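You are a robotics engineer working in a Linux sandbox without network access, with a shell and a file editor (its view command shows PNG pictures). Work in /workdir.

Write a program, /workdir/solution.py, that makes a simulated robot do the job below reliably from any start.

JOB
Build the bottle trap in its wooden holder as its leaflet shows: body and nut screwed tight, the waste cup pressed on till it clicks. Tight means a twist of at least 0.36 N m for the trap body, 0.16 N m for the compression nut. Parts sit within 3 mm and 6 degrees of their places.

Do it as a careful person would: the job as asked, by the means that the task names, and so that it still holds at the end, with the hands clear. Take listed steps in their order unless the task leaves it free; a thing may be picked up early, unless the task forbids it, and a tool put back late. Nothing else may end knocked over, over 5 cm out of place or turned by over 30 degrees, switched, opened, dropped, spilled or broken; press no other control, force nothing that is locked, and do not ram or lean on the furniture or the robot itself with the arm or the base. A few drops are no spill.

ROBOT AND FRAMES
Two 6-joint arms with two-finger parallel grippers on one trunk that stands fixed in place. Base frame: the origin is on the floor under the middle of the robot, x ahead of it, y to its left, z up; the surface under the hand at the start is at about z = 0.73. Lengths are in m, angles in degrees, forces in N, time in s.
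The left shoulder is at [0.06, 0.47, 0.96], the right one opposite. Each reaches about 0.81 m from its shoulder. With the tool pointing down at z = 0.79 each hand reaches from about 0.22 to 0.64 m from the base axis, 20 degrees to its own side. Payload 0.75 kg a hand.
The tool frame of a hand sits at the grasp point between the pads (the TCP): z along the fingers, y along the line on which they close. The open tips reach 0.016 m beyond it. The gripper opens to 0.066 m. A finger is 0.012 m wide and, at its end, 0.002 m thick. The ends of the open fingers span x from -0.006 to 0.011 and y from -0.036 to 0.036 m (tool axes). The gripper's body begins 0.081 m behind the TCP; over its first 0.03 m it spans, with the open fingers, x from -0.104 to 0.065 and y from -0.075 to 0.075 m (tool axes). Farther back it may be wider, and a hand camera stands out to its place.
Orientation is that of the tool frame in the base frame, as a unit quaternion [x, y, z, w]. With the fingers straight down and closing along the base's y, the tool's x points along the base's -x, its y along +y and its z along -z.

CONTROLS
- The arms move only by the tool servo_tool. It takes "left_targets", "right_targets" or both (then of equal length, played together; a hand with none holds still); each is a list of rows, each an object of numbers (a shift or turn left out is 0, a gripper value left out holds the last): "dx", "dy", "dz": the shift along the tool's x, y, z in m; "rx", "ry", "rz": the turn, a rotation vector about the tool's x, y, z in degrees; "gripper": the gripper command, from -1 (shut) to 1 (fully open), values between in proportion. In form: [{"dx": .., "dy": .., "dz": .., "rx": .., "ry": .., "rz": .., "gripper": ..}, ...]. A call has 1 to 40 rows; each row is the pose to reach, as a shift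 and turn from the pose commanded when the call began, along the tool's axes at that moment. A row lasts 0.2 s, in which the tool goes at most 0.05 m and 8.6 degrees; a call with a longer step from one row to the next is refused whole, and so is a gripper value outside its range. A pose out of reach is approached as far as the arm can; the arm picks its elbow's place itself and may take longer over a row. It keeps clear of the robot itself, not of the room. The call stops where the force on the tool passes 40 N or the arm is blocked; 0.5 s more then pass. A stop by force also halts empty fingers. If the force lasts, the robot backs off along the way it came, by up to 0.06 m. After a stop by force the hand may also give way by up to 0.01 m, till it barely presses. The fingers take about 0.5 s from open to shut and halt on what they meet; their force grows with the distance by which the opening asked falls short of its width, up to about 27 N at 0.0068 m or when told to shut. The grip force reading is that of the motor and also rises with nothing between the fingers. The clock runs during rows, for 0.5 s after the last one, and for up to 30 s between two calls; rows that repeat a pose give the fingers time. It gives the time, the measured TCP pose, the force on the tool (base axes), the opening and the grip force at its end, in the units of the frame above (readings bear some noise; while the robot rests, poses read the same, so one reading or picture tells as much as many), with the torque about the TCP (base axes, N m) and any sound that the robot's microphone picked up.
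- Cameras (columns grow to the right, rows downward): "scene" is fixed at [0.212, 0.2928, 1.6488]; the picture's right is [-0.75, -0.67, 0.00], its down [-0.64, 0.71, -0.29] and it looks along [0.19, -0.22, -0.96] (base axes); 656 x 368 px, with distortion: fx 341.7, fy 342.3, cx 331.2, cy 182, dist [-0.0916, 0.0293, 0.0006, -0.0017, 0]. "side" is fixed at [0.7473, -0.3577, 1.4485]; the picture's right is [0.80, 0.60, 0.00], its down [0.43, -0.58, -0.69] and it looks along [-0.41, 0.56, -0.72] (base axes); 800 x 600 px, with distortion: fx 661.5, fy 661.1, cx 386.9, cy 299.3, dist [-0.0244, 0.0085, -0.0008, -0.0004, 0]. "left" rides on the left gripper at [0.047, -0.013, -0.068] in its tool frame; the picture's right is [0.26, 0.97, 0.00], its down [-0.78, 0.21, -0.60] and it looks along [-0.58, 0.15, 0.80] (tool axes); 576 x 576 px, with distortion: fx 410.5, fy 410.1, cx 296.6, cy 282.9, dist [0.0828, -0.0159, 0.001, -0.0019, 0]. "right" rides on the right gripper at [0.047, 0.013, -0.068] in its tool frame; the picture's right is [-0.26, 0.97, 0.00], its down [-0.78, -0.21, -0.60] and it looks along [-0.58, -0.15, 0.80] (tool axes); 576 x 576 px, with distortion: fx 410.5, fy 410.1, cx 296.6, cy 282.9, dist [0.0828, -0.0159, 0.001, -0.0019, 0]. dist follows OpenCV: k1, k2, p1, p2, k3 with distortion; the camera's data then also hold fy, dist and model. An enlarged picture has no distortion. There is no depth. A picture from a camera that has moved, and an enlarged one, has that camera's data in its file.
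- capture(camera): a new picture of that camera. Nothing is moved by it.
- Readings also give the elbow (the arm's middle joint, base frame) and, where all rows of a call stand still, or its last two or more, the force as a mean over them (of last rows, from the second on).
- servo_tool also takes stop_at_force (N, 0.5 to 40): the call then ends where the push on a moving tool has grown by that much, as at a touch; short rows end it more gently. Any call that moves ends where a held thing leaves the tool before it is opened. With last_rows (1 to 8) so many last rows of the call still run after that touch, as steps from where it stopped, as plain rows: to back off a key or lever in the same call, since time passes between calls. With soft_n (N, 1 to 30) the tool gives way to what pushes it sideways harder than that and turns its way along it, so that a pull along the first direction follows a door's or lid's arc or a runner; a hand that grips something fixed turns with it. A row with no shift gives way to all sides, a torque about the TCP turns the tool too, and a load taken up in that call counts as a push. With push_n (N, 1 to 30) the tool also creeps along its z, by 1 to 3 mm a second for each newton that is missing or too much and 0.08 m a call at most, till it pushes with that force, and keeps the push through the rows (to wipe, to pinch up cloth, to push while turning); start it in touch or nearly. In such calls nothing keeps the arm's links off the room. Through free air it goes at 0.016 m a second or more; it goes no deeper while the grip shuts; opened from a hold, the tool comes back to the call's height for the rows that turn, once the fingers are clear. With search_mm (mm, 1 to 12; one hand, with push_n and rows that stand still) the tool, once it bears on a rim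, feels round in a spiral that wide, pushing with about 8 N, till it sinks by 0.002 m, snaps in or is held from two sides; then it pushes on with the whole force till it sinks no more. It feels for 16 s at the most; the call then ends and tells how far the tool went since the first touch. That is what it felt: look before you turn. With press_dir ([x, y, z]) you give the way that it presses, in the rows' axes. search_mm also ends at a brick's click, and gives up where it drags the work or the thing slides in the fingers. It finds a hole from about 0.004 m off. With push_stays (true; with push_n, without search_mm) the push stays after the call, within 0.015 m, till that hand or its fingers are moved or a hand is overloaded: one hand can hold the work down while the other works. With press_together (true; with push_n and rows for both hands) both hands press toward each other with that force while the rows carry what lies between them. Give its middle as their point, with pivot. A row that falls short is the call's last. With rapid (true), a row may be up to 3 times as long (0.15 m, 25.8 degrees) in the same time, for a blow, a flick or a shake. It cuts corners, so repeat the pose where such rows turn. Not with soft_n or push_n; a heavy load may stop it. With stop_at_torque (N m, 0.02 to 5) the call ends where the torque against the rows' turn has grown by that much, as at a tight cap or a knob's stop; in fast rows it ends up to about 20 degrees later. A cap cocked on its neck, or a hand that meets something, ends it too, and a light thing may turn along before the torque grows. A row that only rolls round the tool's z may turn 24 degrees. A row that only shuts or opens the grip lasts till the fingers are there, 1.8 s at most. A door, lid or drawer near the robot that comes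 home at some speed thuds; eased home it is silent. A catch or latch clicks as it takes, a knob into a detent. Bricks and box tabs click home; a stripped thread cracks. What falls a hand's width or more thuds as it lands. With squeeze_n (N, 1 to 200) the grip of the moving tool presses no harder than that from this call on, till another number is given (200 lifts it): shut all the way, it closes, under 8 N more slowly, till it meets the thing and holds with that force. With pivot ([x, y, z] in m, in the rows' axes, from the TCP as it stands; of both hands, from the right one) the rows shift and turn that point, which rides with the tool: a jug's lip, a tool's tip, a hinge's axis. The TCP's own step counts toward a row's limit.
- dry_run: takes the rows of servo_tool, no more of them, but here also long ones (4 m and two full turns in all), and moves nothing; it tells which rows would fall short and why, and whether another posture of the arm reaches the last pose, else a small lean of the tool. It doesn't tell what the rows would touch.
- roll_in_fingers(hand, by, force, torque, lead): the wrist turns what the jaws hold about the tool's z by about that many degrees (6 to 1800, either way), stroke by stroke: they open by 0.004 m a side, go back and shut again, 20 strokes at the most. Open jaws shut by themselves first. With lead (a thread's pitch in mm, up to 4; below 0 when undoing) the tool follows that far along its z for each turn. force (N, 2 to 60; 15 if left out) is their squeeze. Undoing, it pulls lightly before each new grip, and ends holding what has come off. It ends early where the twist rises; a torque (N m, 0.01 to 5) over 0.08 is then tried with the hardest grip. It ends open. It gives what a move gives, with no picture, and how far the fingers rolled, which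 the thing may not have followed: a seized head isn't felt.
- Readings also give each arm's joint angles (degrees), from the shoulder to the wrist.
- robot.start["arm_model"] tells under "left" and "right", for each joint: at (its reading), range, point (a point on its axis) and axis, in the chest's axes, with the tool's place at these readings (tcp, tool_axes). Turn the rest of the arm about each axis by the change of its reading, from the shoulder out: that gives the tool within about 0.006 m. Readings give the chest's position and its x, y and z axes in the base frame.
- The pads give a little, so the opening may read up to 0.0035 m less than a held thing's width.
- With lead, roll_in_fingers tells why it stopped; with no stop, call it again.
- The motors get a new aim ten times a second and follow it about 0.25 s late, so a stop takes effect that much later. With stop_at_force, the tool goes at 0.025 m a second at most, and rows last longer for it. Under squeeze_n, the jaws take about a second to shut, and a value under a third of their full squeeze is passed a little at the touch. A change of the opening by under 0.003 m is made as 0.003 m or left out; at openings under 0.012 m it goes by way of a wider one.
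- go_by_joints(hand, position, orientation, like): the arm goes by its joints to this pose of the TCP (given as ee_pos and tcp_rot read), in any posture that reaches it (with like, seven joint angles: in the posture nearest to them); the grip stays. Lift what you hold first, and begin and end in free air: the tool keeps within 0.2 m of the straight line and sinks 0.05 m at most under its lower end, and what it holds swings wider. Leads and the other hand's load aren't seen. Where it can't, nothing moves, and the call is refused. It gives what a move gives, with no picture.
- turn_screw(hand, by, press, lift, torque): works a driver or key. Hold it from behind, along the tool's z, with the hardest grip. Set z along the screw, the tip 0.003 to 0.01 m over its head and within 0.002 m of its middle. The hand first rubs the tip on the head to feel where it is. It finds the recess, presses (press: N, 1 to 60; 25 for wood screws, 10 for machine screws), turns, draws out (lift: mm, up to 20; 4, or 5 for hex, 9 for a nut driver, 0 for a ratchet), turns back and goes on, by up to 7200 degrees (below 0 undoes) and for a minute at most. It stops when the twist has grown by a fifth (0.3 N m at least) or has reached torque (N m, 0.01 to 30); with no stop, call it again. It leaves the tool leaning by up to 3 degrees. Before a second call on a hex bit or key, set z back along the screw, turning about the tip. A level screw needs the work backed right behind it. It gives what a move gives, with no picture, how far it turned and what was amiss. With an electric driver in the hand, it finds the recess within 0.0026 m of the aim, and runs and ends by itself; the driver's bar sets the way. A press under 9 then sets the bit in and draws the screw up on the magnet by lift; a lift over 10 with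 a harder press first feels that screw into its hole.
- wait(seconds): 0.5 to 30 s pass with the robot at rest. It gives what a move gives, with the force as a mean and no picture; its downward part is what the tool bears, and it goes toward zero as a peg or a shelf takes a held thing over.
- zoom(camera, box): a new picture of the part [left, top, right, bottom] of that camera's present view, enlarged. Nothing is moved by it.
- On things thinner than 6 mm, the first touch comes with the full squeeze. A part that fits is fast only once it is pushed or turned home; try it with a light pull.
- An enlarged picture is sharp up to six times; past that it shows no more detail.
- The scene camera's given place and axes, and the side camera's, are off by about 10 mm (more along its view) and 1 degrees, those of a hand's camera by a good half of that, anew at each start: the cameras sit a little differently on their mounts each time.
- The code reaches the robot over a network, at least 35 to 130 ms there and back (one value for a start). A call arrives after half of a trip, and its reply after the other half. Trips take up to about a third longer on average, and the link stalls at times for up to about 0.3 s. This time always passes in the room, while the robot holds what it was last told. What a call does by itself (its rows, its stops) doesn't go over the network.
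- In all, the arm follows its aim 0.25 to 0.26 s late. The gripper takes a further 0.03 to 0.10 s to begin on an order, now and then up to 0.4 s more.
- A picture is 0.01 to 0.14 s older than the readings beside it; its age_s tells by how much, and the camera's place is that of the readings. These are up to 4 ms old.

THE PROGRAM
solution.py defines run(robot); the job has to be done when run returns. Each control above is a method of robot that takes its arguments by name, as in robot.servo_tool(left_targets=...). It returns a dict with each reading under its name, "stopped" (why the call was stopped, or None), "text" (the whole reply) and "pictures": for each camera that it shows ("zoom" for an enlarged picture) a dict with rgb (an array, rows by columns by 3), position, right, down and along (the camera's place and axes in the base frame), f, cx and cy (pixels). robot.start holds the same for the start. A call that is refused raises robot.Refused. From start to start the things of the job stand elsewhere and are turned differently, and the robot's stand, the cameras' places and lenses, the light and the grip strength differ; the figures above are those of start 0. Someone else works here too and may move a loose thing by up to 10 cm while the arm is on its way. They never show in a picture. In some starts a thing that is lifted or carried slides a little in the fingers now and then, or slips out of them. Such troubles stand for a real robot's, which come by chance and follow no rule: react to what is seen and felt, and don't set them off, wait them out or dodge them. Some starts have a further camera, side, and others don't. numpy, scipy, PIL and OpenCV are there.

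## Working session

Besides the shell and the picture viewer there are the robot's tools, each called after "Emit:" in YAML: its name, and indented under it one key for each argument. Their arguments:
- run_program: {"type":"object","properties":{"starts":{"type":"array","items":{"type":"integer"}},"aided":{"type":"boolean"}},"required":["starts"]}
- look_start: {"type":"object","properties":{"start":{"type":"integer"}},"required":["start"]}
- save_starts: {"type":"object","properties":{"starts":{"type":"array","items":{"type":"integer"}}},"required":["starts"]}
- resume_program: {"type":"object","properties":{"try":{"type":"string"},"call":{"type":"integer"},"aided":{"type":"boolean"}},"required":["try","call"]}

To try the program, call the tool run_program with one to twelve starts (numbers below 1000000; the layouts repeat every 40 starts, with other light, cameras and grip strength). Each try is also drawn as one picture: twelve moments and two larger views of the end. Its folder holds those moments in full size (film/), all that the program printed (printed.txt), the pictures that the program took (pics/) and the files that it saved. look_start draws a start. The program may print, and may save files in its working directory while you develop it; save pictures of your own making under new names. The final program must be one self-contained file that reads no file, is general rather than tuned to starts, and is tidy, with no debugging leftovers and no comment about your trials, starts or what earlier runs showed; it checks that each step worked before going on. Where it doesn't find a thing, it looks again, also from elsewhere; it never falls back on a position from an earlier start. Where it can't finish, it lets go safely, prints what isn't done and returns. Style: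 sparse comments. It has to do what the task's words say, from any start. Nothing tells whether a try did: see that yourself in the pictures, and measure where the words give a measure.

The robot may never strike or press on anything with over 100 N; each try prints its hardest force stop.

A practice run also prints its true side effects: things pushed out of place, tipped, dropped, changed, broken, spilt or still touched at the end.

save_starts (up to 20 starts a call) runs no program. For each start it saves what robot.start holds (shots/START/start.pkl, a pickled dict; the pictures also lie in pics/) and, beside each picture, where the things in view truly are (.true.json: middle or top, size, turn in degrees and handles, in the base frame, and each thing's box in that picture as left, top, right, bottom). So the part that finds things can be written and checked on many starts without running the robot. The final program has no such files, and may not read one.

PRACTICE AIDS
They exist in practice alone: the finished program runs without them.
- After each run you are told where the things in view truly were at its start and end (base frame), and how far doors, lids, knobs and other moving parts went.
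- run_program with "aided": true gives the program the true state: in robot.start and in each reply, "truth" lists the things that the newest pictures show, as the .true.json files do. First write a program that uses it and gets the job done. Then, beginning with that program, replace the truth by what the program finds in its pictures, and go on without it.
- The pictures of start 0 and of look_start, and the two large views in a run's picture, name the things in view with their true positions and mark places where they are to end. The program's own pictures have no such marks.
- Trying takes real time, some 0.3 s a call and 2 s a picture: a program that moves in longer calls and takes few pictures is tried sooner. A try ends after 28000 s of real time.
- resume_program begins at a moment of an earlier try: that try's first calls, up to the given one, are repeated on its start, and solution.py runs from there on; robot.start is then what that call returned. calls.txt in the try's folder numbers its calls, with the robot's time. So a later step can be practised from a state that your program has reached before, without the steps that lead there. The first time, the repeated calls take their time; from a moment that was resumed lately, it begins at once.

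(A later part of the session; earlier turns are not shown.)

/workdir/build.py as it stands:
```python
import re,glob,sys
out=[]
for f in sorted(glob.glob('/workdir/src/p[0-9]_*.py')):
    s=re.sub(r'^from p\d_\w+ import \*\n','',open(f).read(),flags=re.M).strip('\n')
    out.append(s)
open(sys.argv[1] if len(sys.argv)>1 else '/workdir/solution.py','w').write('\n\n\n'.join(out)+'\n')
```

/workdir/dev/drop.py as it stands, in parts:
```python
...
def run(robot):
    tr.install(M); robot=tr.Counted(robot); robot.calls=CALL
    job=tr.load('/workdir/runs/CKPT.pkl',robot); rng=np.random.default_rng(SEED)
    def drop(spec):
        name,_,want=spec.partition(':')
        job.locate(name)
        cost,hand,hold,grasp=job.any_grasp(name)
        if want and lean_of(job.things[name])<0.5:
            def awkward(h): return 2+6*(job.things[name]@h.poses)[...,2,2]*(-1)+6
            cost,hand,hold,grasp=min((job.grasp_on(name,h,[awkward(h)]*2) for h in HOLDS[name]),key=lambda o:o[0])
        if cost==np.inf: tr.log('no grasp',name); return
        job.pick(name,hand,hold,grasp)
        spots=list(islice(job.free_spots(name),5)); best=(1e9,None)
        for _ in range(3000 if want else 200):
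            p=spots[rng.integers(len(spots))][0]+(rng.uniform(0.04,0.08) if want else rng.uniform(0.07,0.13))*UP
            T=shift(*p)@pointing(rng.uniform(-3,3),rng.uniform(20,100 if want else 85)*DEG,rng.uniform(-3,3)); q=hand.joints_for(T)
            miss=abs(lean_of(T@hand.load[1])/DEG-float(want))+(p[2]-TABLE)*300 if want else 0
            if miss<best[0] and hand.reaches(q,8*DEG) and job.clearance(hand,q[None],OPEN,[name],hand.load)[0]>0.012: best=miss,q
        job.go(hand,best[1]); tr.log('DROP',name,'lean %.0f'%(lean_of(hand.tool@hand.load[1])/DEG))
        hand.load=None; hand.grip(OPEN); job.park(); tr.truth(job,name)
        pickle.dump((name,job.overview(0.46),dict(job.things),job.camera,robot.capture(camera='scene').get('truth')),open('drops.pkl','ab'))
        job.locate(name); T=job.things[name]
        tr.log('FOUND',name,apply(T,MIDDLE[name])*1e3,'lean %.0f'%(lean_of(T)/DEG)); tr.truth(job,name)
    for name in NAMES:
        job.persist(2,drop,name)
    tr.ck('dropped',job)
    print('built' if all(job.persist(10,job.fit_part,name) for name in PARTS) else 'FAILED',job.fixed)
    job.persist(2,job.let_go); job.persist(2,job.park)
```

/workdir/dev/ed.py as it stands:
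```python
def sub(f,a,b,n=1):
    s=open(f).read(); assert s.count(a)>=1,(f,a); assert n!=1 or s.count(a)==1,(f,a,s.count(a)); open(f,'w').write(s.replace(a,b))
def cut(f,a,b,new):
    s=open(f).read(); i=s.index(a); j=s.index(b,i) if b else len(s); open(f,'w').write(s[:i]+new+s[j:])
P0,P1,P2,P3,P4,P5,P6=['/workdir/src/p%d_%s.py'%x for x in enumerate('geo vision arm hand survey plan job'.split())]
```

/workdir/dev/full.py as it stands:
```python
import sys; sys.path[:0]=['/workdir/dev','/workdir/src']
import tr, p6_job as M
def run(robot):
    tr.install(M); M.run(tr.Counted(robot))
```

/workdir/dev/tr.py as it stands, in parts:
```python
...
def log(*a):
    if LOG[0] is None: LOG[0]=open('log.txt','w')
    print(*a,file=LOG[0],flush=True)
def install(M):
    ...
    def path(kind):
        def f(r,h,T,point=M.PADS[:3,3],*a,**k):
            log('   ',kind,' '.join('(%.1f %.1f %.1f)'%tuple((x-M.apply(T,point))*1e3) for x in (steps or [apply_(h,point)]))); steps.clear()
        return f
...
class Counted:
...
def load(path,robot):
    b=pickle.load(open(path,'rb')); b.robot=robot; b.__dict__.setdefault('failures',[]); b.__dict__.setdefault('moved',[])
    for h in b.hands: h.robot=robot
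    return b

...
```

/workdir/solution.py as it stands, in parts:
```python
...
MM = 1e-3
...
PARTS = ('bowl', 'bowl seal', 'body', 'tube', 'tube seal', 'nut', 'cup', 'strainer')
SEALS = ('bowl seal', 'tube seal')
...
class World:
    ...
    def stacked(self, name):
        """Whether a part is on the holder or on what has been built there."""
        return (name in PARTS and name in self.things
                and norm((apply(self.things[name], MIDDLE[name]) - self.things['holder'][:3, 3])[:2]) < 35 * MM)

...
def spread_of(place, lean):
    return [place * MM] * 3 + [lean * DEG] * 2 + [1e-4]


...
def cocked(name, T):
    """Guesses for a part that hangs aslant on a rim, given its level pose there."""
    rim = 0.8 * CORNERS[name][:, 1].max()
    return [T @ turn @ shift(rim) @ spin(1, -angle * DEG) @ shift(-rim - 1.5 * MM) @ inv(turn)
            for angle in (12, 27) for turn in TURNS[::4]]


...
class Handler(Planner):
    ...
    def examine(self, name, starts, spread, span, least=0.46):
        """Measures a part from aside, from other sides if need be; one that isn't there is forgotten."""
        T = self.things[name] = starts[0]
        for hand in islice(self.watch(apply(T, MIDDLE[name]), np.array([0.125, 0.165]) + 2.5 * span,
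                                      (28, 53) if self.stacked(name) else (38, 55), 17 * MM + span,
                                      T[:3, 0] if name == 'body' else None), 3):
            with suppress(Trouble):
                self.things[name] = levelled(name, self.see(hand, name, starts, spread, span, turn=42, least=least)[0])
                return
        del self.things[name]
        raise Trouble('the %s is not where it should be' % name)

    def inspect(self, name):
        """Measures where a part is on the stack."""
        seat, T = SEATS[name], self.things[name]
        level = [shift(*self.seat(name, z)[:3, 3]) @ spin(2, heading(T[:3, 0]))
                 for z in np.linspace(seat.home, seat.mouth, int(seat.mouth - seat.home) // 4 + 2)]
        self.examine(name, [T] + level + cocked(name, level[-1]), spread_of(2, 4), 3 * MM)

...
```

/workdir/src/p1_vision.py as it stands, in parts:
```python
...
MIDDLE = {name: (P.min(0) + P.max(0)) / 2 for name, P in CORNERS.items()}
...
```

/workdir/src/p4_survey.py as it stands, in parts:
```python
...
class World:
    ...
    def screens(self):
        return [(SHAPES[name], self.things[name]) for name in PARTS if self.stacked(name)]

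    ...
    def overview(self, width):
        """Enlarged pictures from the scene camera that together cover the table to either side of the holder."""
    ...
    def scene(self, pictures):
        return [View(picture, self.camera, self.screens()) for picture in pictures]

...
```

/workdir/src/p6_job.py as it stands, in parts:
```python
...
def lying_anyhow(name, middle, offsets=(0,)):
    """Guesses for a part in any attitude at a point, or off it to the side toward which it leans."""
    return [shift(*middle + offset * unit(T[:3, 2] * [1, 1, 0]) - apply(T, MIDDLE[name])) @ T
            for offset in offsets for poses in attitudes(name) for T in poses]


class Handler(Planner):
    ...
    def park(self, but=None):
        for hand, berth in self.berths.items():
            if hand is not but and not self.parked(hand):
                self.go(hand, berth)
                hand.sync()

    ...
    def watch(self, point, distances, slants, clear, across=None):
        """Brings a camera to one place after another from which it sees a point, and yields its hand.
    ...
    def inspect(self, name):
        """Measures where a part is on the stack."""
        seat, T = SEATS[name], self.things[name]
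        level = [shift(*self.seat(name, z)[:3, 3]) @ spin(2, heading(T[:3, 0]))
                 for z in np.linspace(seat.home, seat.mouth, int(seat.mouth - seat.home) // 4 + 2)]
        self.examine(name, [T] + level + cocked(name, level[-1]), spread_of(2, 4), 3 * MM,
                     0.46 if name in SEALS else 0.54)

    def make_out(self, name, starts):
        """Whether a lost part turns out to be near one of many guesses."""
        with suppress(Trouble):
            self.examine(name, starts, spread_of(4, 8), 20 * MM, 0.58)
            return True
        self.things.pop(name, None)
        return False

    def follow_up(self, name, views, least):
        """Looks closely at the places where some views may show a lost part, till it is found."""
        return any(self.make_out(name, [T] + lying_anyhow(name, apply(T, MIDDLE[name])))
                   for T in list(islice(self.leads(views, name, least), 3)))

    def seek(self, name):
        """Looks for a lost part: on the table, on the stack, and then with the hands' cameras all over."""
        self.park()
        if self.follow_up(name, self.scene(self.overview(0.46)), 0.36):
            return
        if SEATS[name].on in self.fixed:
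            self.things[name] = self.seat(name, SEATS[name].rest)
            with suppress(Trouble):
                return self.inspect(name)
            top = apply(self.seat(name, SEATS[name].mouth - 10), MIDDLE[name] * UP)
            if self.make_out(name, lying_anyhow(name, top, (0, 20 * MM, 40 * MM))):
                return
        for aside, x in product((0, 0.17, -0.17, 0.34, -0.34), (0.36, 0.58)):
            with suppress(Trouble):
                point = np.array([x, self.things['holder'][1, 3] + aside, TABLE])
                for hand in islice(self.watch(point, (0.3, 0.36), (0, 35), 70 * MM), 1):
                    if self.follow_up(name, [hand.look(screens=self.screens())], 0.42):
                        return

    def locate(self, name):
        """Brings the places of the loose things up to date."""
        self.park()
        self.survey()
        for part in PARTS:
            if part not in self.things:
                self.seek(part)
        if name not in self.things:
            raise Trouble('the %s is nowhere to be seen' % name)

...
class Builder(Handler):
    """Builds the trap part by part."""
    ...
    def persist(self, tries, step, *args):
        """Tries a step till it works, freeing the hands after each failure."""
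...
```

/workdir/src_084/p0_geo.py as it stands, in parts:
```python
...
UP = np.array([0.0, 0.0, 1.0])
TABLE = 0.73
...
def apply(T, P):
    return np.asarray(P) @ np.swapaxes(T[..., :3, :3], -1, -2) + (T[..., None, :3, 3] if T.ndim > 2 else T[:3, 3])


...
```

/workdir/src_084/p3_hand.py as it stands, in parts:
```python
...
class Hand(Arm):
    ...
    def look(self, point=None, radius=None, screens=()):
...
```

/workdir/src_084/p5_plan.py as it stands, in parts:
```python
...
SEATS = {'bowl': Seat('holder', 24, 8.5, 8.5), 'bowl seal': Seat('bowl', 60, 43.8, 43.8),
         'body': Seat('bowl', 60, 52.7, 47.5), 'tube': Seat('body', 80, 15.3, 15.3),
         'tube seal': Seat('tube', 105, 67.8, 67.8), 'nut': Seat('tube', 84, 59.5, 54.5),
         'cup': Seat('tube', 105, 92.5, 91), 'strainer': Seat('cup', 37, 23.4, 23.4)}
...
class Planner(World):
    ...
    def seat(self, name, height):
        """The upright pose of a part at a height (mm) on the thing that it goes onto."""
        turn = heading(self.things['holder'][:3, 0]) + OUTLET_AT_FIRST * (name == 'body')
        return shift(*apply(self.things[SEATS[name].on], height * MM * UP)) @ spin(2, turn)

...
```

```bash
cd /workdir && cat > e.py <<'E'
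import sys,re; sys.path[:0]=['dev']
from ed import *
sub(P6,"self.examine(name, [T] + level + cocked(name, level[-1]), spread_of(2, 4), 3 * MM,\n                     0.46 if name in SEALS else 0.54)","self.examine(name, [T] + level + cocked(name, level[-1]), spread_of(2, 4), 3 * MM)")
sub(P6,"""        T = self.things[name] = starts[0]
        for hand in islice(""","""        T = self.things[name] = starts[0]
        if self.stacked(name) and name not in SEALS:
            least += 0.08  # the stack's own edges could pass for the part's
        for hand in islice(""")
E
python e.py; python t27.py 'range(10)'; python build.py; md5sum solution.py; wc -l solution.py; awk 'length>120' solution.py | head; python -m pyflakes solution.py 2>&1 | head
```

```text
0 5.5 miss set() {} bowl 0.74/0.39 bowl seal 0.96/0.37 body 0.77/0.66 tube 0.78/0.49 tube seal 0.88/0.42 nut 0.75/0.40 cup 0.85/0.49 strainer 0.92/0.64
1 5.1 miss set() {} bowl 0.77/0.33 bowl seal 0.93/0.52 body 0.79/0.68 tube 0.80/0.44 tube seal 0.84/0.35 nut 0.80/0.34 cup 0.83/0.45 strainer 0.92/0.50
2 5.0 miss set() {} bowl 0.73/0.31 bowl seal 0.91/0.34 body 0.75/0.34 tube 0.83/0.50 tube seal 0.87/0.37 nut 0.77/0.45 cup 0.86/0.45 strainer 0.90/0.53
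3 6.0 miss set() {'nut': [5.0, 3.0, 0.0], 'drip dish': [-6.0, -1.0, -0.0], 'tank cap': [-6.0, 2.0, -0.0], 'soap tank': [-6.0, -3.0, -0.0], 'bristle head': [-5.0, 1.0, 0.0]} bowl 0.73/0.40 bowl seal 0.92/0.36 body 0.76/0.38 tube 0.77/0.48 tube seal 0.94/0.38 nut 0.77/0.41 cup 0.83/0.47 strainer 0.87/0.51
4 5.8 miss set() {} bowl 0.71/0.37 bowl seal 0.97/0.45 body 0.77/0.68 tube 0.80/0.48 tube seal 0.90/0.40 nut 0.74/0.32 cup 0.80/0.56 strainer 0.92/0.54
5 5.4 miss set() {} bowl 0.76/0.43 bowl seal 0.98/0.39 body 0.76/0.33 tube 0.79/0.45 tube seal 0.97/0.36 nut 0.78/0.52 cup 0.82/0.58 strainer 0.85/0.55
6 5.3 miss set() {'cup': [-5.0, -3.0, 0.0], 'tube': [-1.0, -5.0, 2.0], 'drip dish': [6.0, 0.0, -0.0], 'tank cap': [5.0, -4.0, -0.0], 'soap tank': [5.0, 2.0, -0.0], 'bristle head': [6.0, -2.0, 0.0]} bowl 0.74/0.30 bowl seal 0.92/0.34 body 0.66/0.32 tube 0.82/0.48 tube seal 0.83/0.37 nut 0.77/0.41 cup 0.84/0.54 strainer 0.90/0.47
7 5.4 miss set() {} bowl 0.85/0.42 bowl seal 0.98/0.50 body 0.80/0.52 tube 0.82/0.50 tube seal 0.91/0.40 nut 0.79/0.55 cup 0.85/0.69 strainer 0.90/0.60
8 5.0 miss set() {'leaflet': [4.0, -7.0, -1.0]} bowl 0.79/0.38 bowl seal 0.97/0.41 body 0.71/0.61 tube 0.80/0.44 tube seal 0.90/0.42 nut 0.75/0.46 cup 0.84/0.63 strainer 0.95/0.53
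9 4.9 miss set() {} bowl 0.74/0.45 bowl seal 0.98/0.35 body 0.75/0.36 tube 0.80/0.50 tube seal 0.96/0.41 nut 0.79/0.39 cup 0.86/0.54 strainer 0.91/0.59
a1f262cacbf0ffcf5de28a48696e4d75  solution.py
1866 solution.py
python3.13: No module named pyflakes
```

```bash
cd /workdir && cp solution.py /tmp/built_085.py && rm -rf src_085 && cp -r src src_085 && cp dev/full.py solution.py
```

```text
(no output)
```

Emit:
run_program:
  starts: [29,69,63,68]

```text
start 29: the program ran to its end; ended at 1329 s after 922 calls; force stops 0; side effects: none; picture: runs/085_start29/film.png
truly, at the start (base frame, m): trap bowl middle [0.559, 0.121, 0.76], turned 82.0 degrees; bowl seal middle [0.265, 0.141, 0.746], turned -98.0 degrees; inlet tube middle [0.481, -0.119, 0.782], turned 150.0 degrees; tube seal middle [0.254, 0.062, 0.747], turned -98.0 degrees; basket strainer middle [0.332, 0.325, 0.744], turned -143.0 degrees; trap body middle [0.53, 0.295, 0.756], turned 108.0 degrees; compression nut middle [0.29, -0.042, 0.742], turned 138.0 degrees; waste cup middle [0.383, -0.033, 0.749], turned 9.0 degrees; bristle head middle [0.49, 0.41, 0.749], turned -90.0 degrees; drip dish middle [0.395, 0.41, 0.738], turned -90.0 degrees; tank cap middle [0.565, 0.41, 0.739], turned -90.0 degrees; soap tank middle [0.31, 0.41, 0.753], turned -90.0 degrees; tube stand middle [0.525, -0.035, 0.747], turned -90.0 degrees; seal rest middle [0.26, 0.106, 0.737], turned -8.0 degrees; trap leaflet middle [0.741, 0.086, 0.863], turned -84.0 degrees
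truly, at the end (base frame, m): trap bowl middle [0.435, 0.09, 0.768], turned 87.0 degrees; bowl seal middle [0.434, 0.09, 0.784], turned -28.0 degrees; inlet tube middle [0.436, 0.09, 0.853], turned 89.0 degrees; tube seal middle [0.436, 0.09, 0.872], turned -179.0 degrees; basket strainer middle [0.437, 0.091, 0.929], turned -31.0 degrees; trap body middle [0.435, 0.079, 0.826], turned -90.0 degrees; compression nut middle [0.435, 0.09, 0.867], turned -34.0 degrees; waste cup middle [0.436, 0.09, 0.911], turned 60.0 degrees; plate divider middle [0.375, -0.48, 0.778], turned -90.0 degrees; green tea towel middle [0.401, 0.759, 0.754], its own corners [[0.395, 0.777, 0.733], [0.488, 0.649, 0.745], [0.32, 0.685, 0.733], [0.36, 0.893, 0.733]], 23% lying open; plate divider middle [0.415, -0.48, 0.778], turned -90.0 degrees; plate divider middle [0.455, -0.48, 0.778], turned -90.0 degrees; soap tank middle [0.31, 0.41, 0.753], turned -90.0 degrees; plate divider middle [0.495, -0.48, 0.778], turned -90.0 degrees; divider block middle [0.455, -0.48, 0.741], turned -90.0 degrees
Trouble: the left arm was stopped: stopped in row 12 (left hand): the held thing left the tool; the commanded pose is now the measured one
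The trap is built.

start 69: the program ran to its end; ended at 1208 s after 742 calls; force stops 0; side effects: none; picture: runs/085_start69/film.png
truly, at the start (base frame, m): trap bowl middle [0.559, 0.121, 0.76], turned 82.0 degrees; bowl seal middle [0.265, 0.141, 0.746], turned -98.0 degrees; inlet tube middle [0.481, -0.119, 0.782], turned 150.0 degrees; tube seal middle [0.254, 0.062, 0.747], turned -98.0 degrees; basket strainer middle [0.332, 0.325, 0.744], turned -143.0 degrees; trap body middle [0.53, 0.295, 0.756], turned 108.0 degrees; compression nut middle [0.29, -0.042, 0.742], turned 138.0 degrees; waste cup middle [0.383, -0.033, 0.749], turned 9.0 degrees; seal rest middle [0.26, 0.106, 0.737], turned -8.0 degrees; tube stand middle [0.525, -0.035, 0.747], turned -90.0 degrees; soap tank middle [0.31, 0.41, 0.753], turned -90.0 degrees; drip dish middle [0.395, 0.41, 0.738], turned -90.0 degrees; bristle head middle [0.49, 0.41, 0.749], turned -90.0 degrees; tank cap middle [0.565, 0.41, 0.739], turned -90.0 degrees
truly, at the end (base frame, m): trap bowl middle [0.435, 0.09, 0.768], turned 87.0 degrees; bowl seal middle [0.436, 0.09, 0.784], turned -29.0 degrees; inlet tube middle [0.436, 0.09, 0.853], turned 86.0 degrees; tube seal middle [0.436, 0.09, 0.872], turned -70.0 degrees; basket strainer middle [0.436, 0.09, 0.929], turned -31.0 degrees; trap body middle [0.435, 0.078, 0.826], turned -89.0 degrees; compression nut middle [0.435, 0.09, 0.867], turned -57.0 degrees; waste cup middle [0.436, 0.09, 0.911], turned 59.0 degrees; plate divider middle [0.375, -0.48, 0.778], turned -90.0 degrees; green tea towel middle [0.401, 0.759, 0.754], its own corners [[0.395, 0.777, 0.733], [0.489, 0.649, 0.745], [0.32, 0.684, 0.733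], [0.361, 0.892, 0.733]], 23% lying open; plate divider middle [0.415, -0.48, 0.778], turned -90.0 degrees; plate divider middle [0.455, -0.48, 0.778], turned -90.0 degrees; soap tank middle [0.31, 0.41, 0.753], turned -90.0 degrees; plate divider middle [0.495, -0.48, 0.778], turned -90.0 degrees; divider block middle [0.455, -0.48, 0.741], turned -90.0 degrees
The trap is built.

start 63: the program ran to its end; ended at 1355 s after 897 calls; force stops 0; side effects: none; picture: runs/085_start63/film.png
truly, at the start (base frame, m): trap bowl middle [0.403, 0.094, 0.76], turned 97.0 degrees; bowl seal middle [0.299, 0.004, 0.746], turned -112.0 degrees; inlet tube middle [0.569, -0.135, 0.782], turned -30.0 degrees; tube seal middle [0.269, -0.07, 0.747], turned -112.0 degrees; basket strainer middle [0.501, 0.007, 0.744], turned 119.0 degrees; trap body middle [0.544, 0.106, 0.756], turned -13.0 degrees; compression nut middle [0.42, -0.269, 0.742], turned -59.0 degrees; waste cup middle [0.333, -0.275, 0.749], turned -81.0 degrees; seal rest middle [0.286, -0.028, 0.737], turned -22.0 degrees; soap tank middle [0.31, 0.21, 0.753], turned -90.0 degrees; drip dish middle [0.395, 0.21, 0.738], turned -90.0 degrees; tube stand middle [0.525, -0.235, 0.747], turned -90.0 degrees; bristle head middle [0.49, 0.21, 0.749], turned -90.0 degrees; tank cap middle [0.565, 0.21, 0.739], turned -90.0 degrees; trap leaflet middle [0.761, -0.119, 0.863], turned -91.0 degrees
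truly, at the end (base frame, m): trap bowl middle [0.435, -0.11, 0.768], turned 27.0 degrees; bowl seal middle [0.435, -0.11, 0.784], turned -143.0 degrees; inlet tube middle [0.435, -0.109, 0.853], turned -21.0 degrees; tube seal middle [0.435, -0.109, 0.872], turned -141.0 degrees; basket strainer middle [0.434, -0.109, 0.929], turned 112.0 degrees; trap body middle [0.435, -0.122, 0.826], turned -89.0 degrees; compression nut middle [0.435, -0.11, 0.867], turned -171.0 degrees; waste cup middle [0.435, -0.109, 0.911], turned -10.0 degrees; plate divider middle [0.375, -0.68, 0.778], turned -90.0 degrees; plate divider middle [0.415, -0.68, 0.778], turned -90.0 degrees; plate divider middle [0.455, -0.68, 0.778], turned -90.0 degrees; green tea towel middle [0.401, 0.559, 0.754], its own corners [[0.395, 0.577, 0.733], [0.489, 0.449, 0.745], [0.32, 0.484, 0.733], [0.361, 0.692, 0.733]], 23% lying open; plate divider middle [0.495, -0.68, 0.778], turned -90.0 degrees; divider block middle [0.455, -0.68, 0.741], turned -90.0 degrees; plate divider middle [0.535, -0.68, 0.778], turned -90.0 degrees
Trouble: the tube seal has missed its seat
Trouble: the tube seal is not home
Trouble: the strainer is not where it was
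The trap is built.

start 68: the program ran to its end; ended at 1409 s after 901 calls; force stops 0; side effects: none; picture: runs/085_start68/film.png
truly, at the start (base frame, m): trap bowl middle [0.485, 0.14, 0.76], turned 51.0 degrees; bowl seal middle [0.341, 0.055, 0.746], turned -69.0 degrees; inlet tube middle [0.634, 0.071, 0.782], turned 103.0 degrees; tube seal middle [0.37, -0.019, 0.747], turned -69.0 degrees; basket strainer middle [0.374, 0.251, 0.744], turned -2.0 degrees; trap body middle [0.491, 0.25, 0.756], turned -164.0 degrees; compression nut middle [0.538, -0.172, 0.742], turned -33.0 degrees; waste cup middle [0.417, -0.152, 0.749], turned -27.0 degrees; seal rest middle [0.354, 0.023, 0.737], turned 21.0 degrees; soap tank middle [0.36, 0.36, 0.753], turned -90.0 degrees; drip dish middle [0.445, 0.36, 0.738], turned -90.0 degrees; bristle head middle [0.54, 0.36, 0.749], turned -90.0 degrees; tube stand middle [0.575, -0.085, 0.747], turned -90.0 degrees; tank cap middle [0.615, 0.36, 0.739], turned -90.0 degrees
truly, at the end (base frame, m): trap bowl middle [0.485, 0.04, 0.768], turned 87.0 degrees; bowl seal middle [0.485, 0.041, 0.784], turned -8.0 degrees; inlet tube middle [0.485, 0.041, 0.853], turned 28.0 degrees; tube seal middle [0.485, 0.041, 0.872], turned 24.0 degrees; basket strainer middle [0.485, 0.04, 0.929], turned -101.0 degrees; trap body middle [0.485, 0.029, 0.826], turned -92.0 degrees; compression nut middle [0.485, 0.04, 0.867], turned 96.0 degrees; waste cup middle [0.485, 0.041, 0.911], turned -85.0 degrees; plate divider middle [0.425, -0.53, 0.778], turned -90.0 degrees; green tea towel middle [0.451, 0.709, 0.754], its own corners [[0.445, 0.727, 0.733], [0.539, 0.599, 0.745], [0.37, 0.634, 0.733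], [0.411, 0.842, 0.733]], 23% lying open; plate divider middle [0.465, -0.53, 0.778], turned -90.0 degrees; plate divider middle [0.505, -0.53, 0.778], turned -90.0 degrees; soap tank middle [0.36, 0.36, 0.753], turned -90.0 degrees
Trouble: the tube seal is not home
The trap is built.
```

```bash
cd /workdir && for s in 63 68; do echo == $s; awk '/^checkpoint tube call/{p=1} /^checkpoint tube seal/{p=0} p' runs/085_start$s/log.txt | cut -c1-230 | tail -62; done
```

```text
== 63
checkpoint tube call 425
survey missing set() t=697 c=439
take tube seal right w 4 lean 0 [-58.9  35.3  98.1  -4.   45.5 -28.8] t=697 c=439
  see spot tube seal d [ 0.2  0.4  0.1  0.1 -0.   0. ] at [256.3 -79.9 744.8] lean 0.4 0.91 457 sh 1.00 #34 col 24/0
  see spot tube seal d [-0.2 -0.1  0.   0.1 -0.   0. ] at [256.1 -80.1 744.8] lean 0.1 0.94 317 sh 0.70 #35 col 17/0
    settle (0.6 0.5 1.2)
    lower (0.8 0.2 1.0) (-0.3 -0.4 -1.1)
    settle (-0.3 -0.4 -0.3)
    lower (-0.3 -0.4 -1.3)
    grip 0.0 -> 3.4 33N
  see check_load tube seal d [ 0.1 -0.   0.5  0.9  2.3  0. ] at [256.8 -79.4 790.7] lean 2.5 0.92 227 sh 0.51 #36 col 12/0
   load w 3.4 [ 2.8 18.2 16.3] yaw 0.2
insert tube seal t=720 c=454
  see check_load tube seal d [-0.  -0.1 -0.1 -0.6 -0.  -1.2] at [ 421.8 -117.4  932.3] lean 0.5 0.93 228 sh 0.51 #37 col 12/0
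   load w 3.4 [ 2.8 18.2 16.5] yaw -20.6
    settle (-0.4 -0.1 1.4)
  see check_load tube seal d [ 0.  -0.  -0.  -0.2 -0.2  0. ] at [ 421.7 -117.7  912.3] lean 0.3 0.94 228 sh 0.51 #38 col 12/0
   load w 3.4 [ 2.8 18.2 16.5] yaw -19.3
   neck d [ 0.4 -0.3  0.1 -0.1 -0.1 -0. ] top [ 422.3 -117.5  906.9] 0.82 157 #39
    settle (-0.1 -1.1 0.1) (-0.2 -0.4 -0.8) (0.4 -0.9 -1.0) (0.0 -0.5 -1.1)
  see check_load tube seal d [ 0.  -0.  -0.1 -0.3 -0.1 -0. ] at [ 422.2 -117.8  909.9] lean 0.4 0.94 227 sh 0.51 #40 col 12/0
   load w 3.4 [ 2.8 18.2 16.6] yaw -19.2
   neck d [ 0.2 -0.2 -0.3 -0.1 -0.1 -0. ] top [ 422.4 -117.5  906.6] 0.82 154 #41
    grip 17.4 -> 17.4 0N
  see examine tube seal d [  0.3   1.1 -10.6   9.4 -19.5  -0.5] at [ 422.8 -116.9  899.4] lean 21.7 0.88 412 sh 0.86 #42 col 24/0
  inspect tube seal [97.7  0.8 21.7] t=743 c=472
   !! fit_part: the tube seal has missed its seat
checkpoint trouble472 call 472
let go [None, None]
    grip 66.0 -> 65.7 0N
  see examine tube seal d [-0.  -0.2  0.1 -1.2  1.6 -0. ] at [ 422.7 -117.1  899.4] lean 19.7 0.87 402 sh 0.89 #43 col 24/0
  inspect tube seal [97.8  0.7 19.7] t=751 c=478
    settle (-0.7 -0.6 -1.1) (1.0 1.1 -0.9) (-0.7 -0.4 -1.5) (1.4 -1.5 -0.8) (-0.7 0.5 -2.8) (-1.1 -0.4 -3.4)
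    lower (0.9 -0.4 3.8) (0.4 0.2 1.6) (-0.3 -0.2 -2.1)
    lower (1.0 0.8 23.3) (1.3 1.9 22.0) (0.7 1.4 21.4) (-0.0 0.3 21.1) (0.4 1.2 20.8)
    grip 41.7 -> 41.9 0N
  see examine tube seal d [-1.4 -1.5 -4.2 -6.   3.7 -0.1] at [ 422.4 -118.   894.8] lean 14.4 0.84 291 sh 0.65 #44 col 15/1
  inspect tube seal [93.2  0.8 14.4] t=784 c=500
   !! fit_part: the tube seal is not home
checkpoint trouble500 call 500
let go [None, None]
    grip 66.0 -> 65.8 0N
  see examine tube seal d [-0.  -0.  -0.2 -0.1  0.1 -0. ] at [ 422.4 -118.   894.6] lean 14.3 0.84 277 sh 0.62 #45 col 15/0
  inspect tube seal [93.   0.8 14.3] t=792 c=506
    settle (0.4 -0.2 -1.9)
    lower (1.0 -0.7 5.7) (0.4 -0.1 3.3) (-0.3 0.7 0.7) (-1.6 0.4 -3.1)
    lower (0.3 -1.2 17.4) (-0.2 0.1 13.3) (-0.3 0.1 8.9) (0.0 -0.1 4.7) (-0.0 0.0 1.2) (-0.2 0.1 -0.1)
    grip 41.7 -> 41.9 0N
  see examine tube seal d [ -5.9  -0.7 -24.5  -1.9  14.1  -0.4] at [ 422.7 -118.   869.4] lean 0.2 0.79 255 sh 0.61 #46 col 14/0
  inspect tube seal [67.8  0.6  0. ] t=819 c=525
== 68
checkpoint tube call 461
survey missing set() t=766 c=469
take tube seal left w 4 lean 20 [ 63.6  49.8  71.6 -16.6  40.8  40.7] t=766 c=469
  see spot tube seal d [0.4 0.5 0.4 0.2 0.2 0. ] at [364.1 -15.2 745. ] lean 0.1 0.94 449 sh 1.00 #38 col 24/0
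  see spot tube seal d [-0.1 -0.2  0.2 -0.   0.1 -0. ] at [364.  -15.4 745.2] lean 0.1 0.93 367 sh 0.82 #39 col 19/0
    settle (0.1 0.1 0.4)
    lower (-0.3 0.0 4.0) (0.5 0.6 0.6) (0.5 -0.7 -0.7)
    settle (0.5 -0.7 0.1)
    lower (0.5 -0.7 -0.9)
    grip 0.0 -> 3.5 33N
  see check_load tube seal d [-0.2 -0.2  1.7  2.3 -0.5 -0.2] at [363.1 -15.6 791.9] lean 2.2 0.89 214 sh 0.48 #40 col 12/0
   load w 3.5 [ 5.4 18.3 16.5] yaw -0.4
insert tube seal t=790 c=485
  see check_load tube seal d [ 0.1 -0.  -0.   0.1 -0.  -0.3] at [481.7  45.4 932.5] lean 0.1 0.86 214 sh 0.48 #41 col 12/0
   load w 3.5 [ 5.4 18.3 16.6] yaw -9.4
    settle (0.0 0.4 0.7)
  see check_load tube seal d [-0.2 -0.   0.2 -0.2  0.1 -0.3] at [479.2  45.6 913.2] lean 0.2 0.87 214 sh 0.48 #42 col 12/0
   load w 3.5 [ 5.5 18.2 16.3] yaw -9.7
   neck d [-0.6 -0.   0.3 -0.1  0.1  0. ] top [479.5  45.8 906.8] 0.82 174 #43
    settle (-0.1 -0.9 -0.1) (0.0 -0.6 -1.0) (-1.6 0.8 -0.4) (-1.2 0.6 -0.7)
  see check_load tube seal d [-0.  -0.   0.1 -0.  -0.1  0.2] at [479.4  45.7 911.8] lean 0.4 0.88 214 sh 0.48 #44 col 12/0
   load w 3.5 [ 5.5 18.1 16.2] yaw -9.0
   neck d [-0.1 -0.1  0.1 -0.1  0.1 -0. ] top [479.6  45.8 906.9] 0.82 146 #45
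    grip 17.5 -> 17.5 0N
  see examine tube seal d [ -0.4  -0.3 -11.6 -12.1  10.7  -1.3] at [479.   45.4 900.2] lean 16.2 0.89 351 sh 0.78 #46 col 18/0
  inspect tube seal [98.3  0.2 16.2] t=812 c=503
    settle (0.9 -0.8 1.4) (0.4 -0.4 1.0)
    lower (-0.2 -0.4 6.6) (0.4 -1.6 4.5) (0.4 -1.0 4.0) (0.2 -0.7 4.0) (0.3 -0.7 3.9) (0.6 -1.3 3.9) (0.3 -1.6 3.7) (0.1 -1.0 3.8)
    grip 41.7 -> 41.7 0N
  see examine tube seal d [  0.5   0.2  -0.3   1.3 -24.2  -3.6] at [479.4  45.5 899.8] lean 18.1 0.91 399 sh 0.88 #47 col 24/0
  inspect tube seal [97.9  0.9 18.1] t=836 c=521
   !! fit_part: the tube seal is not home
checkpoint trouble521 call 521
let go [None, None]
    grip 66.0 -> 65.7 0N
  see examine tube seal d [ 0.5 -0.1 -0.5  0.2 -7.   1.4] at [480.   45.1 899.4] lean 23.9 0.73 424 sh 0.90 #48 col 24/0
  inspect tube seal [97.5  0.6 23.9] t=844 c=527
take tube seal left w 4 lean 30 [  39.2   39.5   61.2   23.1   56.3 -106.4] t=844 c=527
  see spot tube seal d [-0.4 -0.2  0.8 -0.3  7.4 -0. ] at [479.3  45.1 900.1] lean 18.0 0.90 404 sh 0.89 #49 col 24/0
  see spot tube seal d [-0.2  0.2  0.1  0.2 -0.1 -0. ] at [479.2  45.4 900.1] lean 18.0 0.89 320 sh 0.72 #50 col 17/1
    settle (-0.8 0.6 -0.6)
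    lower (1.1 -0.4 -0.4)
    settle (1.1 -0.4 0.4)
    lower (1.1 -0.4 -0.6)
    grip 0.0 -> 2.9 33N
  see check_load tube seal d [ 2.6  0.3 -0.1  0.3  2.  -0.2] at [473.6  57.1 945.4] lean 16.4 0.89 291 sh 0.65 #51 col 16/0
   load w 2.9 [  7.  -18.4  19.6] yaw -9.2
insert tube seal t=866 c=542
  see check_load tube seal d [ 0.1  0.2 -0.1  0.  -0.3  0.3] at [479.4  45.7 932.6] lean 0.4 0.91 292 sh 0.66 #52 col 16/0
   load w 2.9 [  7.3 -18.4  19.5] yaw 81.0
    settle (-0.5 1.1 -0.6) (0.1 0.1 0.0)
  see check_load tube seal d [ 0.   0.1 -0.1  0.  -0.3 -0.2] at [479.4  46.  911. ] lean 0.5 0.92 292 sh 0.66 #53 col 16/0
   load w 2.9 [  7.4 -18.4  19.6] yaw 80.3
   neck d [-0.9 -0.6 -0.4 -0.2 -0.1 -0. ] top [479.   46.6 906.5] 0.78 222 #54
    settle (0.1 -0.4 0.3)
  see check_load tube seal d [-0.  -0.   0.   0.2  0.  -0. ] at [479.2  46.4 908.9] lean 0.1 0.93 292 sh 0.66 #55 col 16/0
   load w 2.9 [  7.3 -18.5  19.6] yaw 80.7
   neck d [ 0.1 -0.4  0.3 -0.2  0.  -0. ] top [479.1  46.5 906.8] 0.81 189 #56
    grip 16.9 -> 16.9 0N
  see examine tube seal d [ -0.2   0.2 -39.4   0.2   0.2   0. ] at [478.9  46.3 869.5] lean 0.4 0.77 248 sh 0.62 #57 col 15/0
  inspect tube seal [67.7  0.2  0. ] t=890 c=559
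```

```bash
cd /workdir && sed -i 's/job.fit_part,name) for name in PARTS)/job.fit_part,name) for name in PARTS if name not in job.fixed)/' dev/drop.py && cat > dev/blind.py <<'E'
import sys; sys.path[:0]=['/workdir/dev','/workdir/src']
import tr, p6_job as M, pickle
from p6_job import *
def run(robot):
    tr.install(M); robot=tr.Counted(robot); robot.calls=CALL
    job=tr.load('/workdir/runs/CKPT.pkl',robot)
    f=M.Builder.follow_up
    M.Builder.follow_up=lambda s,name,views,least: least>0.4 and f(s,name,views,least)
    for name in PARTS:
        if name in job.fixed: continue
        job.things.pop(name)
        if not job.persist(10,job.fit_part,name): print('FAILED',name); break
    print(job.fixed)
    job.persist(2,job.let_go); job.persist(2,job.park)
E
cat > B.sh <<'E'
#!/bin/bash
c=$(grep "^checkpoint $2 call" runs/$1/log.txt | tail -1 | awk '{print $NF}')
sed "s#CKPT#$1/$2#; s/CALL/$c/" dev/blind.py > solution.py; echo call $c
E
chmod +x B.sh; ./B.sh 085_start29 body; grep -n "DROP\|seek\|sought\|!!" runs/085_start29/log.txt runs/085_start63/log.txt
```

```text
call 367
runs/085_start29/log.txt:178:   !! insert: the left arm was stopped: stopped in row 12 (left hand): the held thing left the tool; the commanded pose is now the measured one
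runs/085_start29/log.txt:183:seek nut t=784 c=542
runs/085_start29/log.txt:185:  sought nut True t=795 c=560
runs/085_start29/log.txt:200:seek nut t=850 c=604
runs/085_start29/log.txt:202:  sought nut True t=860 c=622
runs/085_start63/log.txt:164:   !! fit_part: the tube seal has missed its seat
runs/085_start63/log.txt:176:   !! fit_part: the tube seal is not home
runs/085_start63/log.txt:284:   !! take: the strainer is not where it was
runs/085_start63/log.txt:289:seek strainer t=1275 c=840
runs/085_start63/log.txt:291:  sought strainer True t=1287 c=858
```

Emit:
resume_program:
  try: "085_start29"
  call: 367

```text
start 29: the program ran to its end; ended at 2089 s after 954 calls; force stops 0; side effects: none; picture: runs/086_start29/film.png
truly, at the start (base frame, m): trap bowl middle [0.559, 0.121, 0.76], turned 82.0 degrees; bowl seal middle [0.265, 0.141, 0.746], turned -98.0 degrees; inlet tube middle [0.481, -0.119, 0.782], turned 150.0 degrees; tube seal middle [0.254, 0.062, 0.747], turned -98.0 degrees; basket strainer middle [0.332, 0.325, 0.744], turned -143.0 degrees; trap body middle [0.53, 0.295, 0.756], turned 108.0 degrees; compression nut middle [0.29, -0.042, 0.742], turned 138.0 degrees; waste cup middle [0.383, -0.033, 0.749], turned 9.0 degrees; bristle head middle [0.49, 0.41, 0.749], turned -90.0 degrees; drip dish middle [0.395, 0.41, 0.738], turned -90.0 degrees; tank cap middle [0.565, 0.41, 0.739], turned -90.0 degrees; soap tank middle [0.31, 0.41, 0.753], turned -90.0 degrees; tube stand middle [0.525, -0.035, 0.747], turned -90.0 degrees; seal rest middle [0.26, 0.106, 0.737], turned -8.0 degrees; trap leaflet middle [0.741, 0.086, 0.863], turned -84.0 degrees
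truly, at the end (base frame, m): trap bowl middle [0.435, 0.09, 0.768], turned 87.0 degrees; bowl seal middle [0.434, 0.09, 0.784], turned -28.0 degrees; inlet tube middle [0.436, 0.091, 0.853], turned 90.0 degrees; tube seal middle [0.436, 0.091, 0.872], turned -176.0 degrees; basket strainer middle [0.332, 0.325, 0.744], turned -143.0 degrees; trap body middle [0.435, 0.079, 0.826], turned -90.0 degrees; compression nut middle [0.435, 0.09, 0.867], turned -50.0 degrees; waste cup middle [0.436, 0.091, 0.911], turned 61.0 degrees; plate divider middle [0.375, -0.48, 0.778], turned -90.0 degrees; green tea towel middle [0.401, 0.759, 0.754], its own corners [[0.395, 0.777, 0.733], [0.488, 0.649, 0.745], [0.32, 0.685, 0.733], [0.36, 0.893, 0.733]], 23% lying open; plate divider middle [0.415, -0.48, 0.778], turned -90.0 degrees; plate divider middle [0.455, -0.48, 0.778], turned -90.0 degrees; soap tank middle [0.31, 0.41, 0.753], turned -90.0 degrees; plate divider middle [0.495, -0.48, 0.778], turned -90.0 degrees; divider block middle [0.455, -0.48, 0.741], turned -90.0 degrees
Trouble: the strainer is not where it was
Trouble: the strainer is not where it should be
Trouble: the strainer is not where it was
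Trouble: the strainer is not where it should be
Trouble: the strainer is not where it was
Trouble: the strainer is not where it should be
Trouble: the strainer is not where it was
Trouble: the strainer is not where it should be
Trouble: the strainer is not where it was
Trouble: the strainer is not where it should be
FAILED strainer
['holder', 'bowl', 'bowl seal', 'body', 'tube', 'tube seal', 'nut', 'cup']
```

```bash
cd /workdir; grep -n "seek\|sought\|!!\|see FAIL\|see examine" runs/086_start29/log.txt | cut -c1-190 | head -120
```

```text
2:seek tube t=600 c=384
3:  see FAIL examine tube 0.48 48 #1
4:  see FAIL examine tube 0.50 207 #2
5:  see FAIL examine tube 0.53 94 #3
6:   !! inspect: the tube is not where it should be
7:  see FAIL examine tube 0.61 241 #4
8:  see FAIL examine tube 0.49 249 #5
9:  see FAIL examine tube 0.51 239 #6
10:  see examine tube d [ 0.1  0.4  1.1 -0.  -0.3 -0. ] at [ 494.8 -136.1  731.2] lean 0.2 0.85 399 sh 0.89 #7 col 18/0
11:  sought tube True t=727 c=446
30:  see examine tube d [ 0.9 -1.4  0.3 -0.5 -0.4  0. ] at [444.7  72.7 802.1] lean 0.2 0.82 231 sh 0.76 #12 col 17/7
34:seek tube seal t=813 c=512
35:  see FAIL examine tube seal 0.69 105 #13
36:  see FAIL examine tube seal 0.66 77 #14
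37:  see FAIL examine tube seal 0.63 76 #15
38:   !! inspect: the tube seal is not where it should be
39:  see FAIL examine tube seal 0.54 157 #16
40:  see FAIL examine tube seal 0.61 117 #17
41:  see FAIL examine tube seal 0.62 115 #18
42:  see examine tube seal d [ 0.1  0.3 -0.2 -0.1  0.  -0. ] at [263.2  39.5 744.4] lean 0.2 0.93 449 sh 1.00 #19 col 24/0
43:  sought tube seal True t=898 c=559
70:  see examine tube seal d [  0.5  -0.3 -40.   -0.1  -0.4   0. ] at [445.4  72.5 869.1] lean 0.4 0.81 250 sh 0.61 #30 col 14/1
74:seek nut t=963 c=619
75:  see FAIL examine nut 0.44 213 #31
76:  see FAIL examine nut 0.48 213 #32
77:  see FAIL examine nut 0.45 168 #33
78:   !! inspect: the nut is not where it should be
79:  see FAIL examine nut 0.48 253 #34
80:  see FAIL examine nut 0.61 198 #35
81:  see FAIL examine nut 0.50 218 #36
82:  see examine nut d [  0.1   0.5   0.8   0.1   0.2 179.8] at [302.  -63.7 730.9] lean 0.1 0.84 769 sh 1.00 #37 col 24/0
83:  sought nut True t=1059 c=666
102:  see examine nut d [ 0.8  0.1 -0.3  0.1  0.1  0. ] at [444.   72.  860.8] lean 0.2 0.80 498 sh 0.68 #42 col 4/13
127:  see examine nut d [-0.2  0.3  0.  -0.1 -0.  -0. ] at [444.   72.  855.9] lean 0.1 0.80 473 sh 0.67 #45 col 0/17
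140:  see examine nut d [ 0.2 -0.2  0.4 -0.1  0.2  0. ] at [443.7  71.6 856.1] lean 0.2 0.80 476 sh 0.68 #48 col 1/15
144:seek cup t=1366 c=864
145:  see FAIL examine cup 0.33 294 #49
146:  see FAIL examine cup 0.31 366 #50
147:  see FAIL examine cup 0.33 301 #51
148:   !! inspect: the cup is not where it should be
149:  see FAIL examine cup 0.44 320 #52
150:  see FAIL examine cup 0.53 318 #53
151:  see FAIL examine cup 0.46 169 #54
152:  see examine cup d [-0.1  0.4  0.9  0.   0.2  0. ] at [394.6 -52.7 730.9] lean 0.1 0.81 720 sh 1.00 #55 col 24/0
153:  sought cup True t=1463 c=911
172:  see examine cup d [-0.3  1.  -0.2  0.2  0.   0. ] at [445.2  72.7 893.7] lean 0.1 0.85 686 sh 0.95 #60 col 24/0
181:  see examine cup d [-0.4  0.3 -1.3  0.   0.2  0. ] at [444.8  72.6 892.4] lean 0.2 0.85 685 sh 0.95 #61 col 24/0
185:seek strainer t=1544 c=978
186:  see FAIL examine strainer 0.63 124 #62
187:  see FAIL examine strainer 0.63 68 #63
188:  see FAIL examine strainer 0.68 124 #64
189:   !! inspect: the strainer is not where it should be
190:  see examine strainer d [-12.5   4.7  20.8  21.2 111.4 -12.6] at [432.3  77.3 940.2] lean 113.0 0.67 163 sh 0.75 #65 col 24/0
191:  sought strainer True t=1586 c=1009
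193:  see FAIL spot strainer 0.44 159 #66
194:   !! take: the strainer is not where it was
198:  see FAIL examine strainer 0.62 69 #67
199:  see FAIL examine strainer 0.64 116 #68
200:  see FAIL examine strainer 0.61 117 #69
201:   !! inspect: the strainer is not where it should be
206:seek strainer t=1659 c=1050
207:  see FAIL examine strainer 0.65 123 #70
208:  see FAIL examine strainer 0.63 68 #71
209:  see FAIL examine strainer 0.69 121 #72
210:   !! inspect: the strainer is not where it should be
211:  see examine strainer d [-12.5   4.9  20.6  21.4 111.  -13. ] at [432.4  77.5 940. ] lean 112.7 0.67 159 sh 0.74 #73 col 24/0
212:  sought strainer True t=1701 c=1081
214:  see FAIL spot strainer 0.38 370 #74
215:   !! take: the strainer is not where it was
219:  see FAIL examine strainer 0.56 65 #75
220:  see FAIL examine strainer 0.65 119 #76
221:  see FAIL examine strainer 0.63 118 #77
222:   !! inspect: the strainer is not where it should be
227:seek strainer t=1768 c=1122
228:  see FAIL examine strainer 0.68 117 #78
229:  see FAIL examine strainer 0.63 67 #79
230:  see FAIL examine strainer 0.72 125 #80
231:   !! inspect: the strainer is not where it should be
232:  see examine strainer d [-12.4   4.5  20.7  20.6 111.4 -11.8] at [432.4  77.2 940.2] lean 112.9 0.67 172 sh 0.79 #81 col 24/0
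233:  sought strainer True t=1810 c=1153
235:  see FAIL spot strainer 0.45 172 #82
236:   !! take: the strainer is not where it was
240:  see FAIL examine strainer 0.63 63 #83
241:  see FAIL examine strainer 0.61 117 #84
242:  see FAIL examine strainer 0.64 119 #85
243:   !! inspect: the strainer is not where it should be
248:seek strainer t=1867 c=1192
249:  see FAIL examine strainer 0.70 118 #86
250:  see FAIL examine strainer 0.64 68 #87
251:  see FAIL examine strainer 0.68 121 #88
252:   !! inspect: the strainer is not where it should be
253:  see examine strainer d [-12.7   5.   21.1  21.4 111.1 -13. ] at [432.1  77.6 940.5] lean 112.8 0.67 160 sh 0.74 #89 col 24/0
254:  sought strainer True t=1909 c=1223
256:  see FAIL spot strainer 0.42 166 #90
257:   !! take: the strainer is not where it was
261:  see FAIL examine strainer 0.65 74 #91
262:  see FAIL examine strainer 0.65 118 #92
263:  see FAIL examine strainer 0.63 76 #93
264:   !! inspect: the strainer is not where it should be
269:seek strainer t=1979 c=1264
270:  see FAIL examine strainer 0.66 118 #94
271:  see FAIL examine strainer 0.66 119 #95
272:  see FAIL examine strainer 0.72 125 #96
273:   !! inspect: the strainer is not where it should be
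274:  see examine strainer d [-13.    4.8  20.9  21.3 110.4 -13.2] at [431.9  77.5 940.3] lean 112.0 0.67 157 sh 0.73 #97 col 24/0
275:  sought strainer True t=2020 c=1295
277:  see FAIL spot strainer 0.41 385 #98
278:   !! take: the strainer is not where it was
282:  see FAIL examine strainer 0.56 164 #99
283:  see FAIL examine strainer 0.63 115 #100
284:  see FAIL examine strainer 0.59 67 #101
285:   !! inspect: the strainer is not where it should be
```

```bash
cd /workdir && cat > e.py <<'E'
import sys,re; sys.path[:0]=['dev']
from ed import *
cut(P6,"    def seek(self, name):","    def locate(",'''    def seek_on_stack(self, name):
        """Whether a lost part turns out to be on its seat, or to lie anyhow on top of the stack."""
        if SEATS[name].on not in self.fixed:
            return False
        self.things[name] = self.seat(name, SEATS[name].rest)
        with suppress(Trouble):
            self.inspect(name)
            return True
        top = apply(self.seat(name, SEATS[name].mouth - 10), MIDDLE[name] * UP)
        return self.make_out(name, lying_anyhow(name, top, (0, 20 * MM, 40 * MM)))

    def sweep(self, name):
        """Whether the hands' cameras find a lost part anywhere on the table."""
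        for aside, x in product((0, 0.17, -0.17, 0.34, -0.34), (0.36, 0.58)):
            with suppress(Trouble):
                point = np.array([x, self.things['holder'][1, 3] + aside, TABLE])
                for hand in islice(self.watch(point, (0.3, 0.36), (0, 35), 70 * MM), 1):
                    if self.follow_up(name, [hand.look(screens=self.screens())], 0.42):
                        return True
        return False

    def seek(self, name):
        """Looks for a lost part with the scene camera, then with the hands'; after a failed grasp, the stack is last."""
        self.park()
        first, second = (self.sweep, self.seek_on_stack) if self.failures else (self.seek_on_stack, self.sweep)
        return self.follow_up(name, self.scene(self.overview(0.46)), 0.36) or first(name) or second(name)

''')
E
python e.py; awk 'length>120' src/*.py; sed -i 's/"""Looks for a lost part with the scene camera, then with the hands'"'"'; after a failed grasp, the stack is last."""/"""Looks for a lost part from afar, then from close by; after a failed grasp the stack comes last."""/' src/p6_job.py; grep -n "def seek(" -A6 src/p6_job.py; ./B.sh 085_start29 cup
```

```text
        """Looks for a lost part with the scene camera, then with the hands'; after a failed grasp, the stack is last."""
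203:    def seek(self, name):
204-        """Looks for a lost part from afar, then from close by; after a failed grasp the stack comes last."""
205-        self.park()
206-        first, second = (self.sweep, self.seek_on_stack) if self.failures else (self.seek_on_stack, self.sweep)
207-        return self.follow_up(name, self.scene(self.overview(0.46)), 0.36) or first(name) or second(name)
208-
209-    def locate(self, name):
call 863
```

Emit:
resume_program:
  try: "085_start29"
  call: 863

```text
start 29: the program ran to its end; ended at 1490 s after 162 calls; force stops 1, the hardest at 40 N; side effects: bt nut on the floor; picture: runs/087_start29/film.png
truly, at the start (base frame, m): trap bowl middle [0.559, 0.121, 0.76], turned 82.0 degrees; bowl seal middle [0.265, 0.141, 0.746], turned -98.0 degrees; inlet tube middle [0.481, -0.119, 0.782], turned 150.0 degrees; tube seal middle [0.254, 0.062, 0.747], turned -98.0 degrees; basket strainer middle [0.332, 0.325, 0.744], turned -143.0 degrees; trap body middle [0.53, 0.295, 0.756], turned 108.0 degrees; compression nut middle [0.29, -0.042, 0.742], turned 138.0 degrees; waste cup middle [0.383, -0.033, 0.749], turned 9.0 degrees; bristle head middle [0.49, 0.41, 0.749], turned -90.0 degrees; drip dish middle [0.395, 0.41, 0.738], turned -90.0 degrees; tank cap middle [0.565, 0.41, 0.739], turned -90.0 degrees; soap tank middle [0.31, 0.41, 0.753], turned -90.0 degrees; tube stand middle [0.525, -0.035, 0.747], turned -90.0 degrees; seal rest middle [0.26, 0.106, 0.737], turned -8.0 degrees; trap leaflet middle [0.741, 0.086, 0.863], turned -84.0 degrees
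truly, at the end (base frame, m): trap bowl middle [0.435, 0.09, 0.768], turned 90.0 degrees; bowl seal middle [0.434, 0.09, 0.784], turned -25.0 degrees; inlet tube middle [0.435, 0.091, 0.853], turned 27.0 degrees; tube seal middle [0.435, 0.091, 0.872], turned 117.0 degrees; basket strainer middle [0.436, 0.09, 0.931], turned -31.0 degrees; trap body middle [0.435, 0.079, 0.826], turned -90.0 degrees; compression nut middle [0.062, 0.791, 0.012], turned 13.0 degrees; waste cup middle [0.435, 0.091, 0.913], turned 55.0 degrees; plate divider middle [0.375, -0.48, 0.778], turned -90.0 degrees; green tea towel middle [0.401, 0.759, 0.754], its own corners [[0.395, 0.777, 0.733], [0.488, 0.649, 0.745], [0.32, 0.685, 0.733], [0.36, 0.893, 0.733]], 23% lying open; plate divider middle [0.415, -0.48, 0.778], turned -90.0 degrees; plate divider middle [0.455, -0.48, 0.778], turned -90.0 degrees; soap tank middle [0.31, 0.41, 0.753], turned -90.0 degrees; plate divider middle [0.495, -0.48, 0.778], turned -90.0 degrees; divider block middle [0.455, -0.48, 0.741], turned -90.0 degrees
Trouble: the strainer is not where it was
Trouble: the strainer is not where it should be
['holder', 'bowl', 'bowl seal', 'body', 'tube', 'tube seal', 'nut', 'cup', 'strainer']
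```

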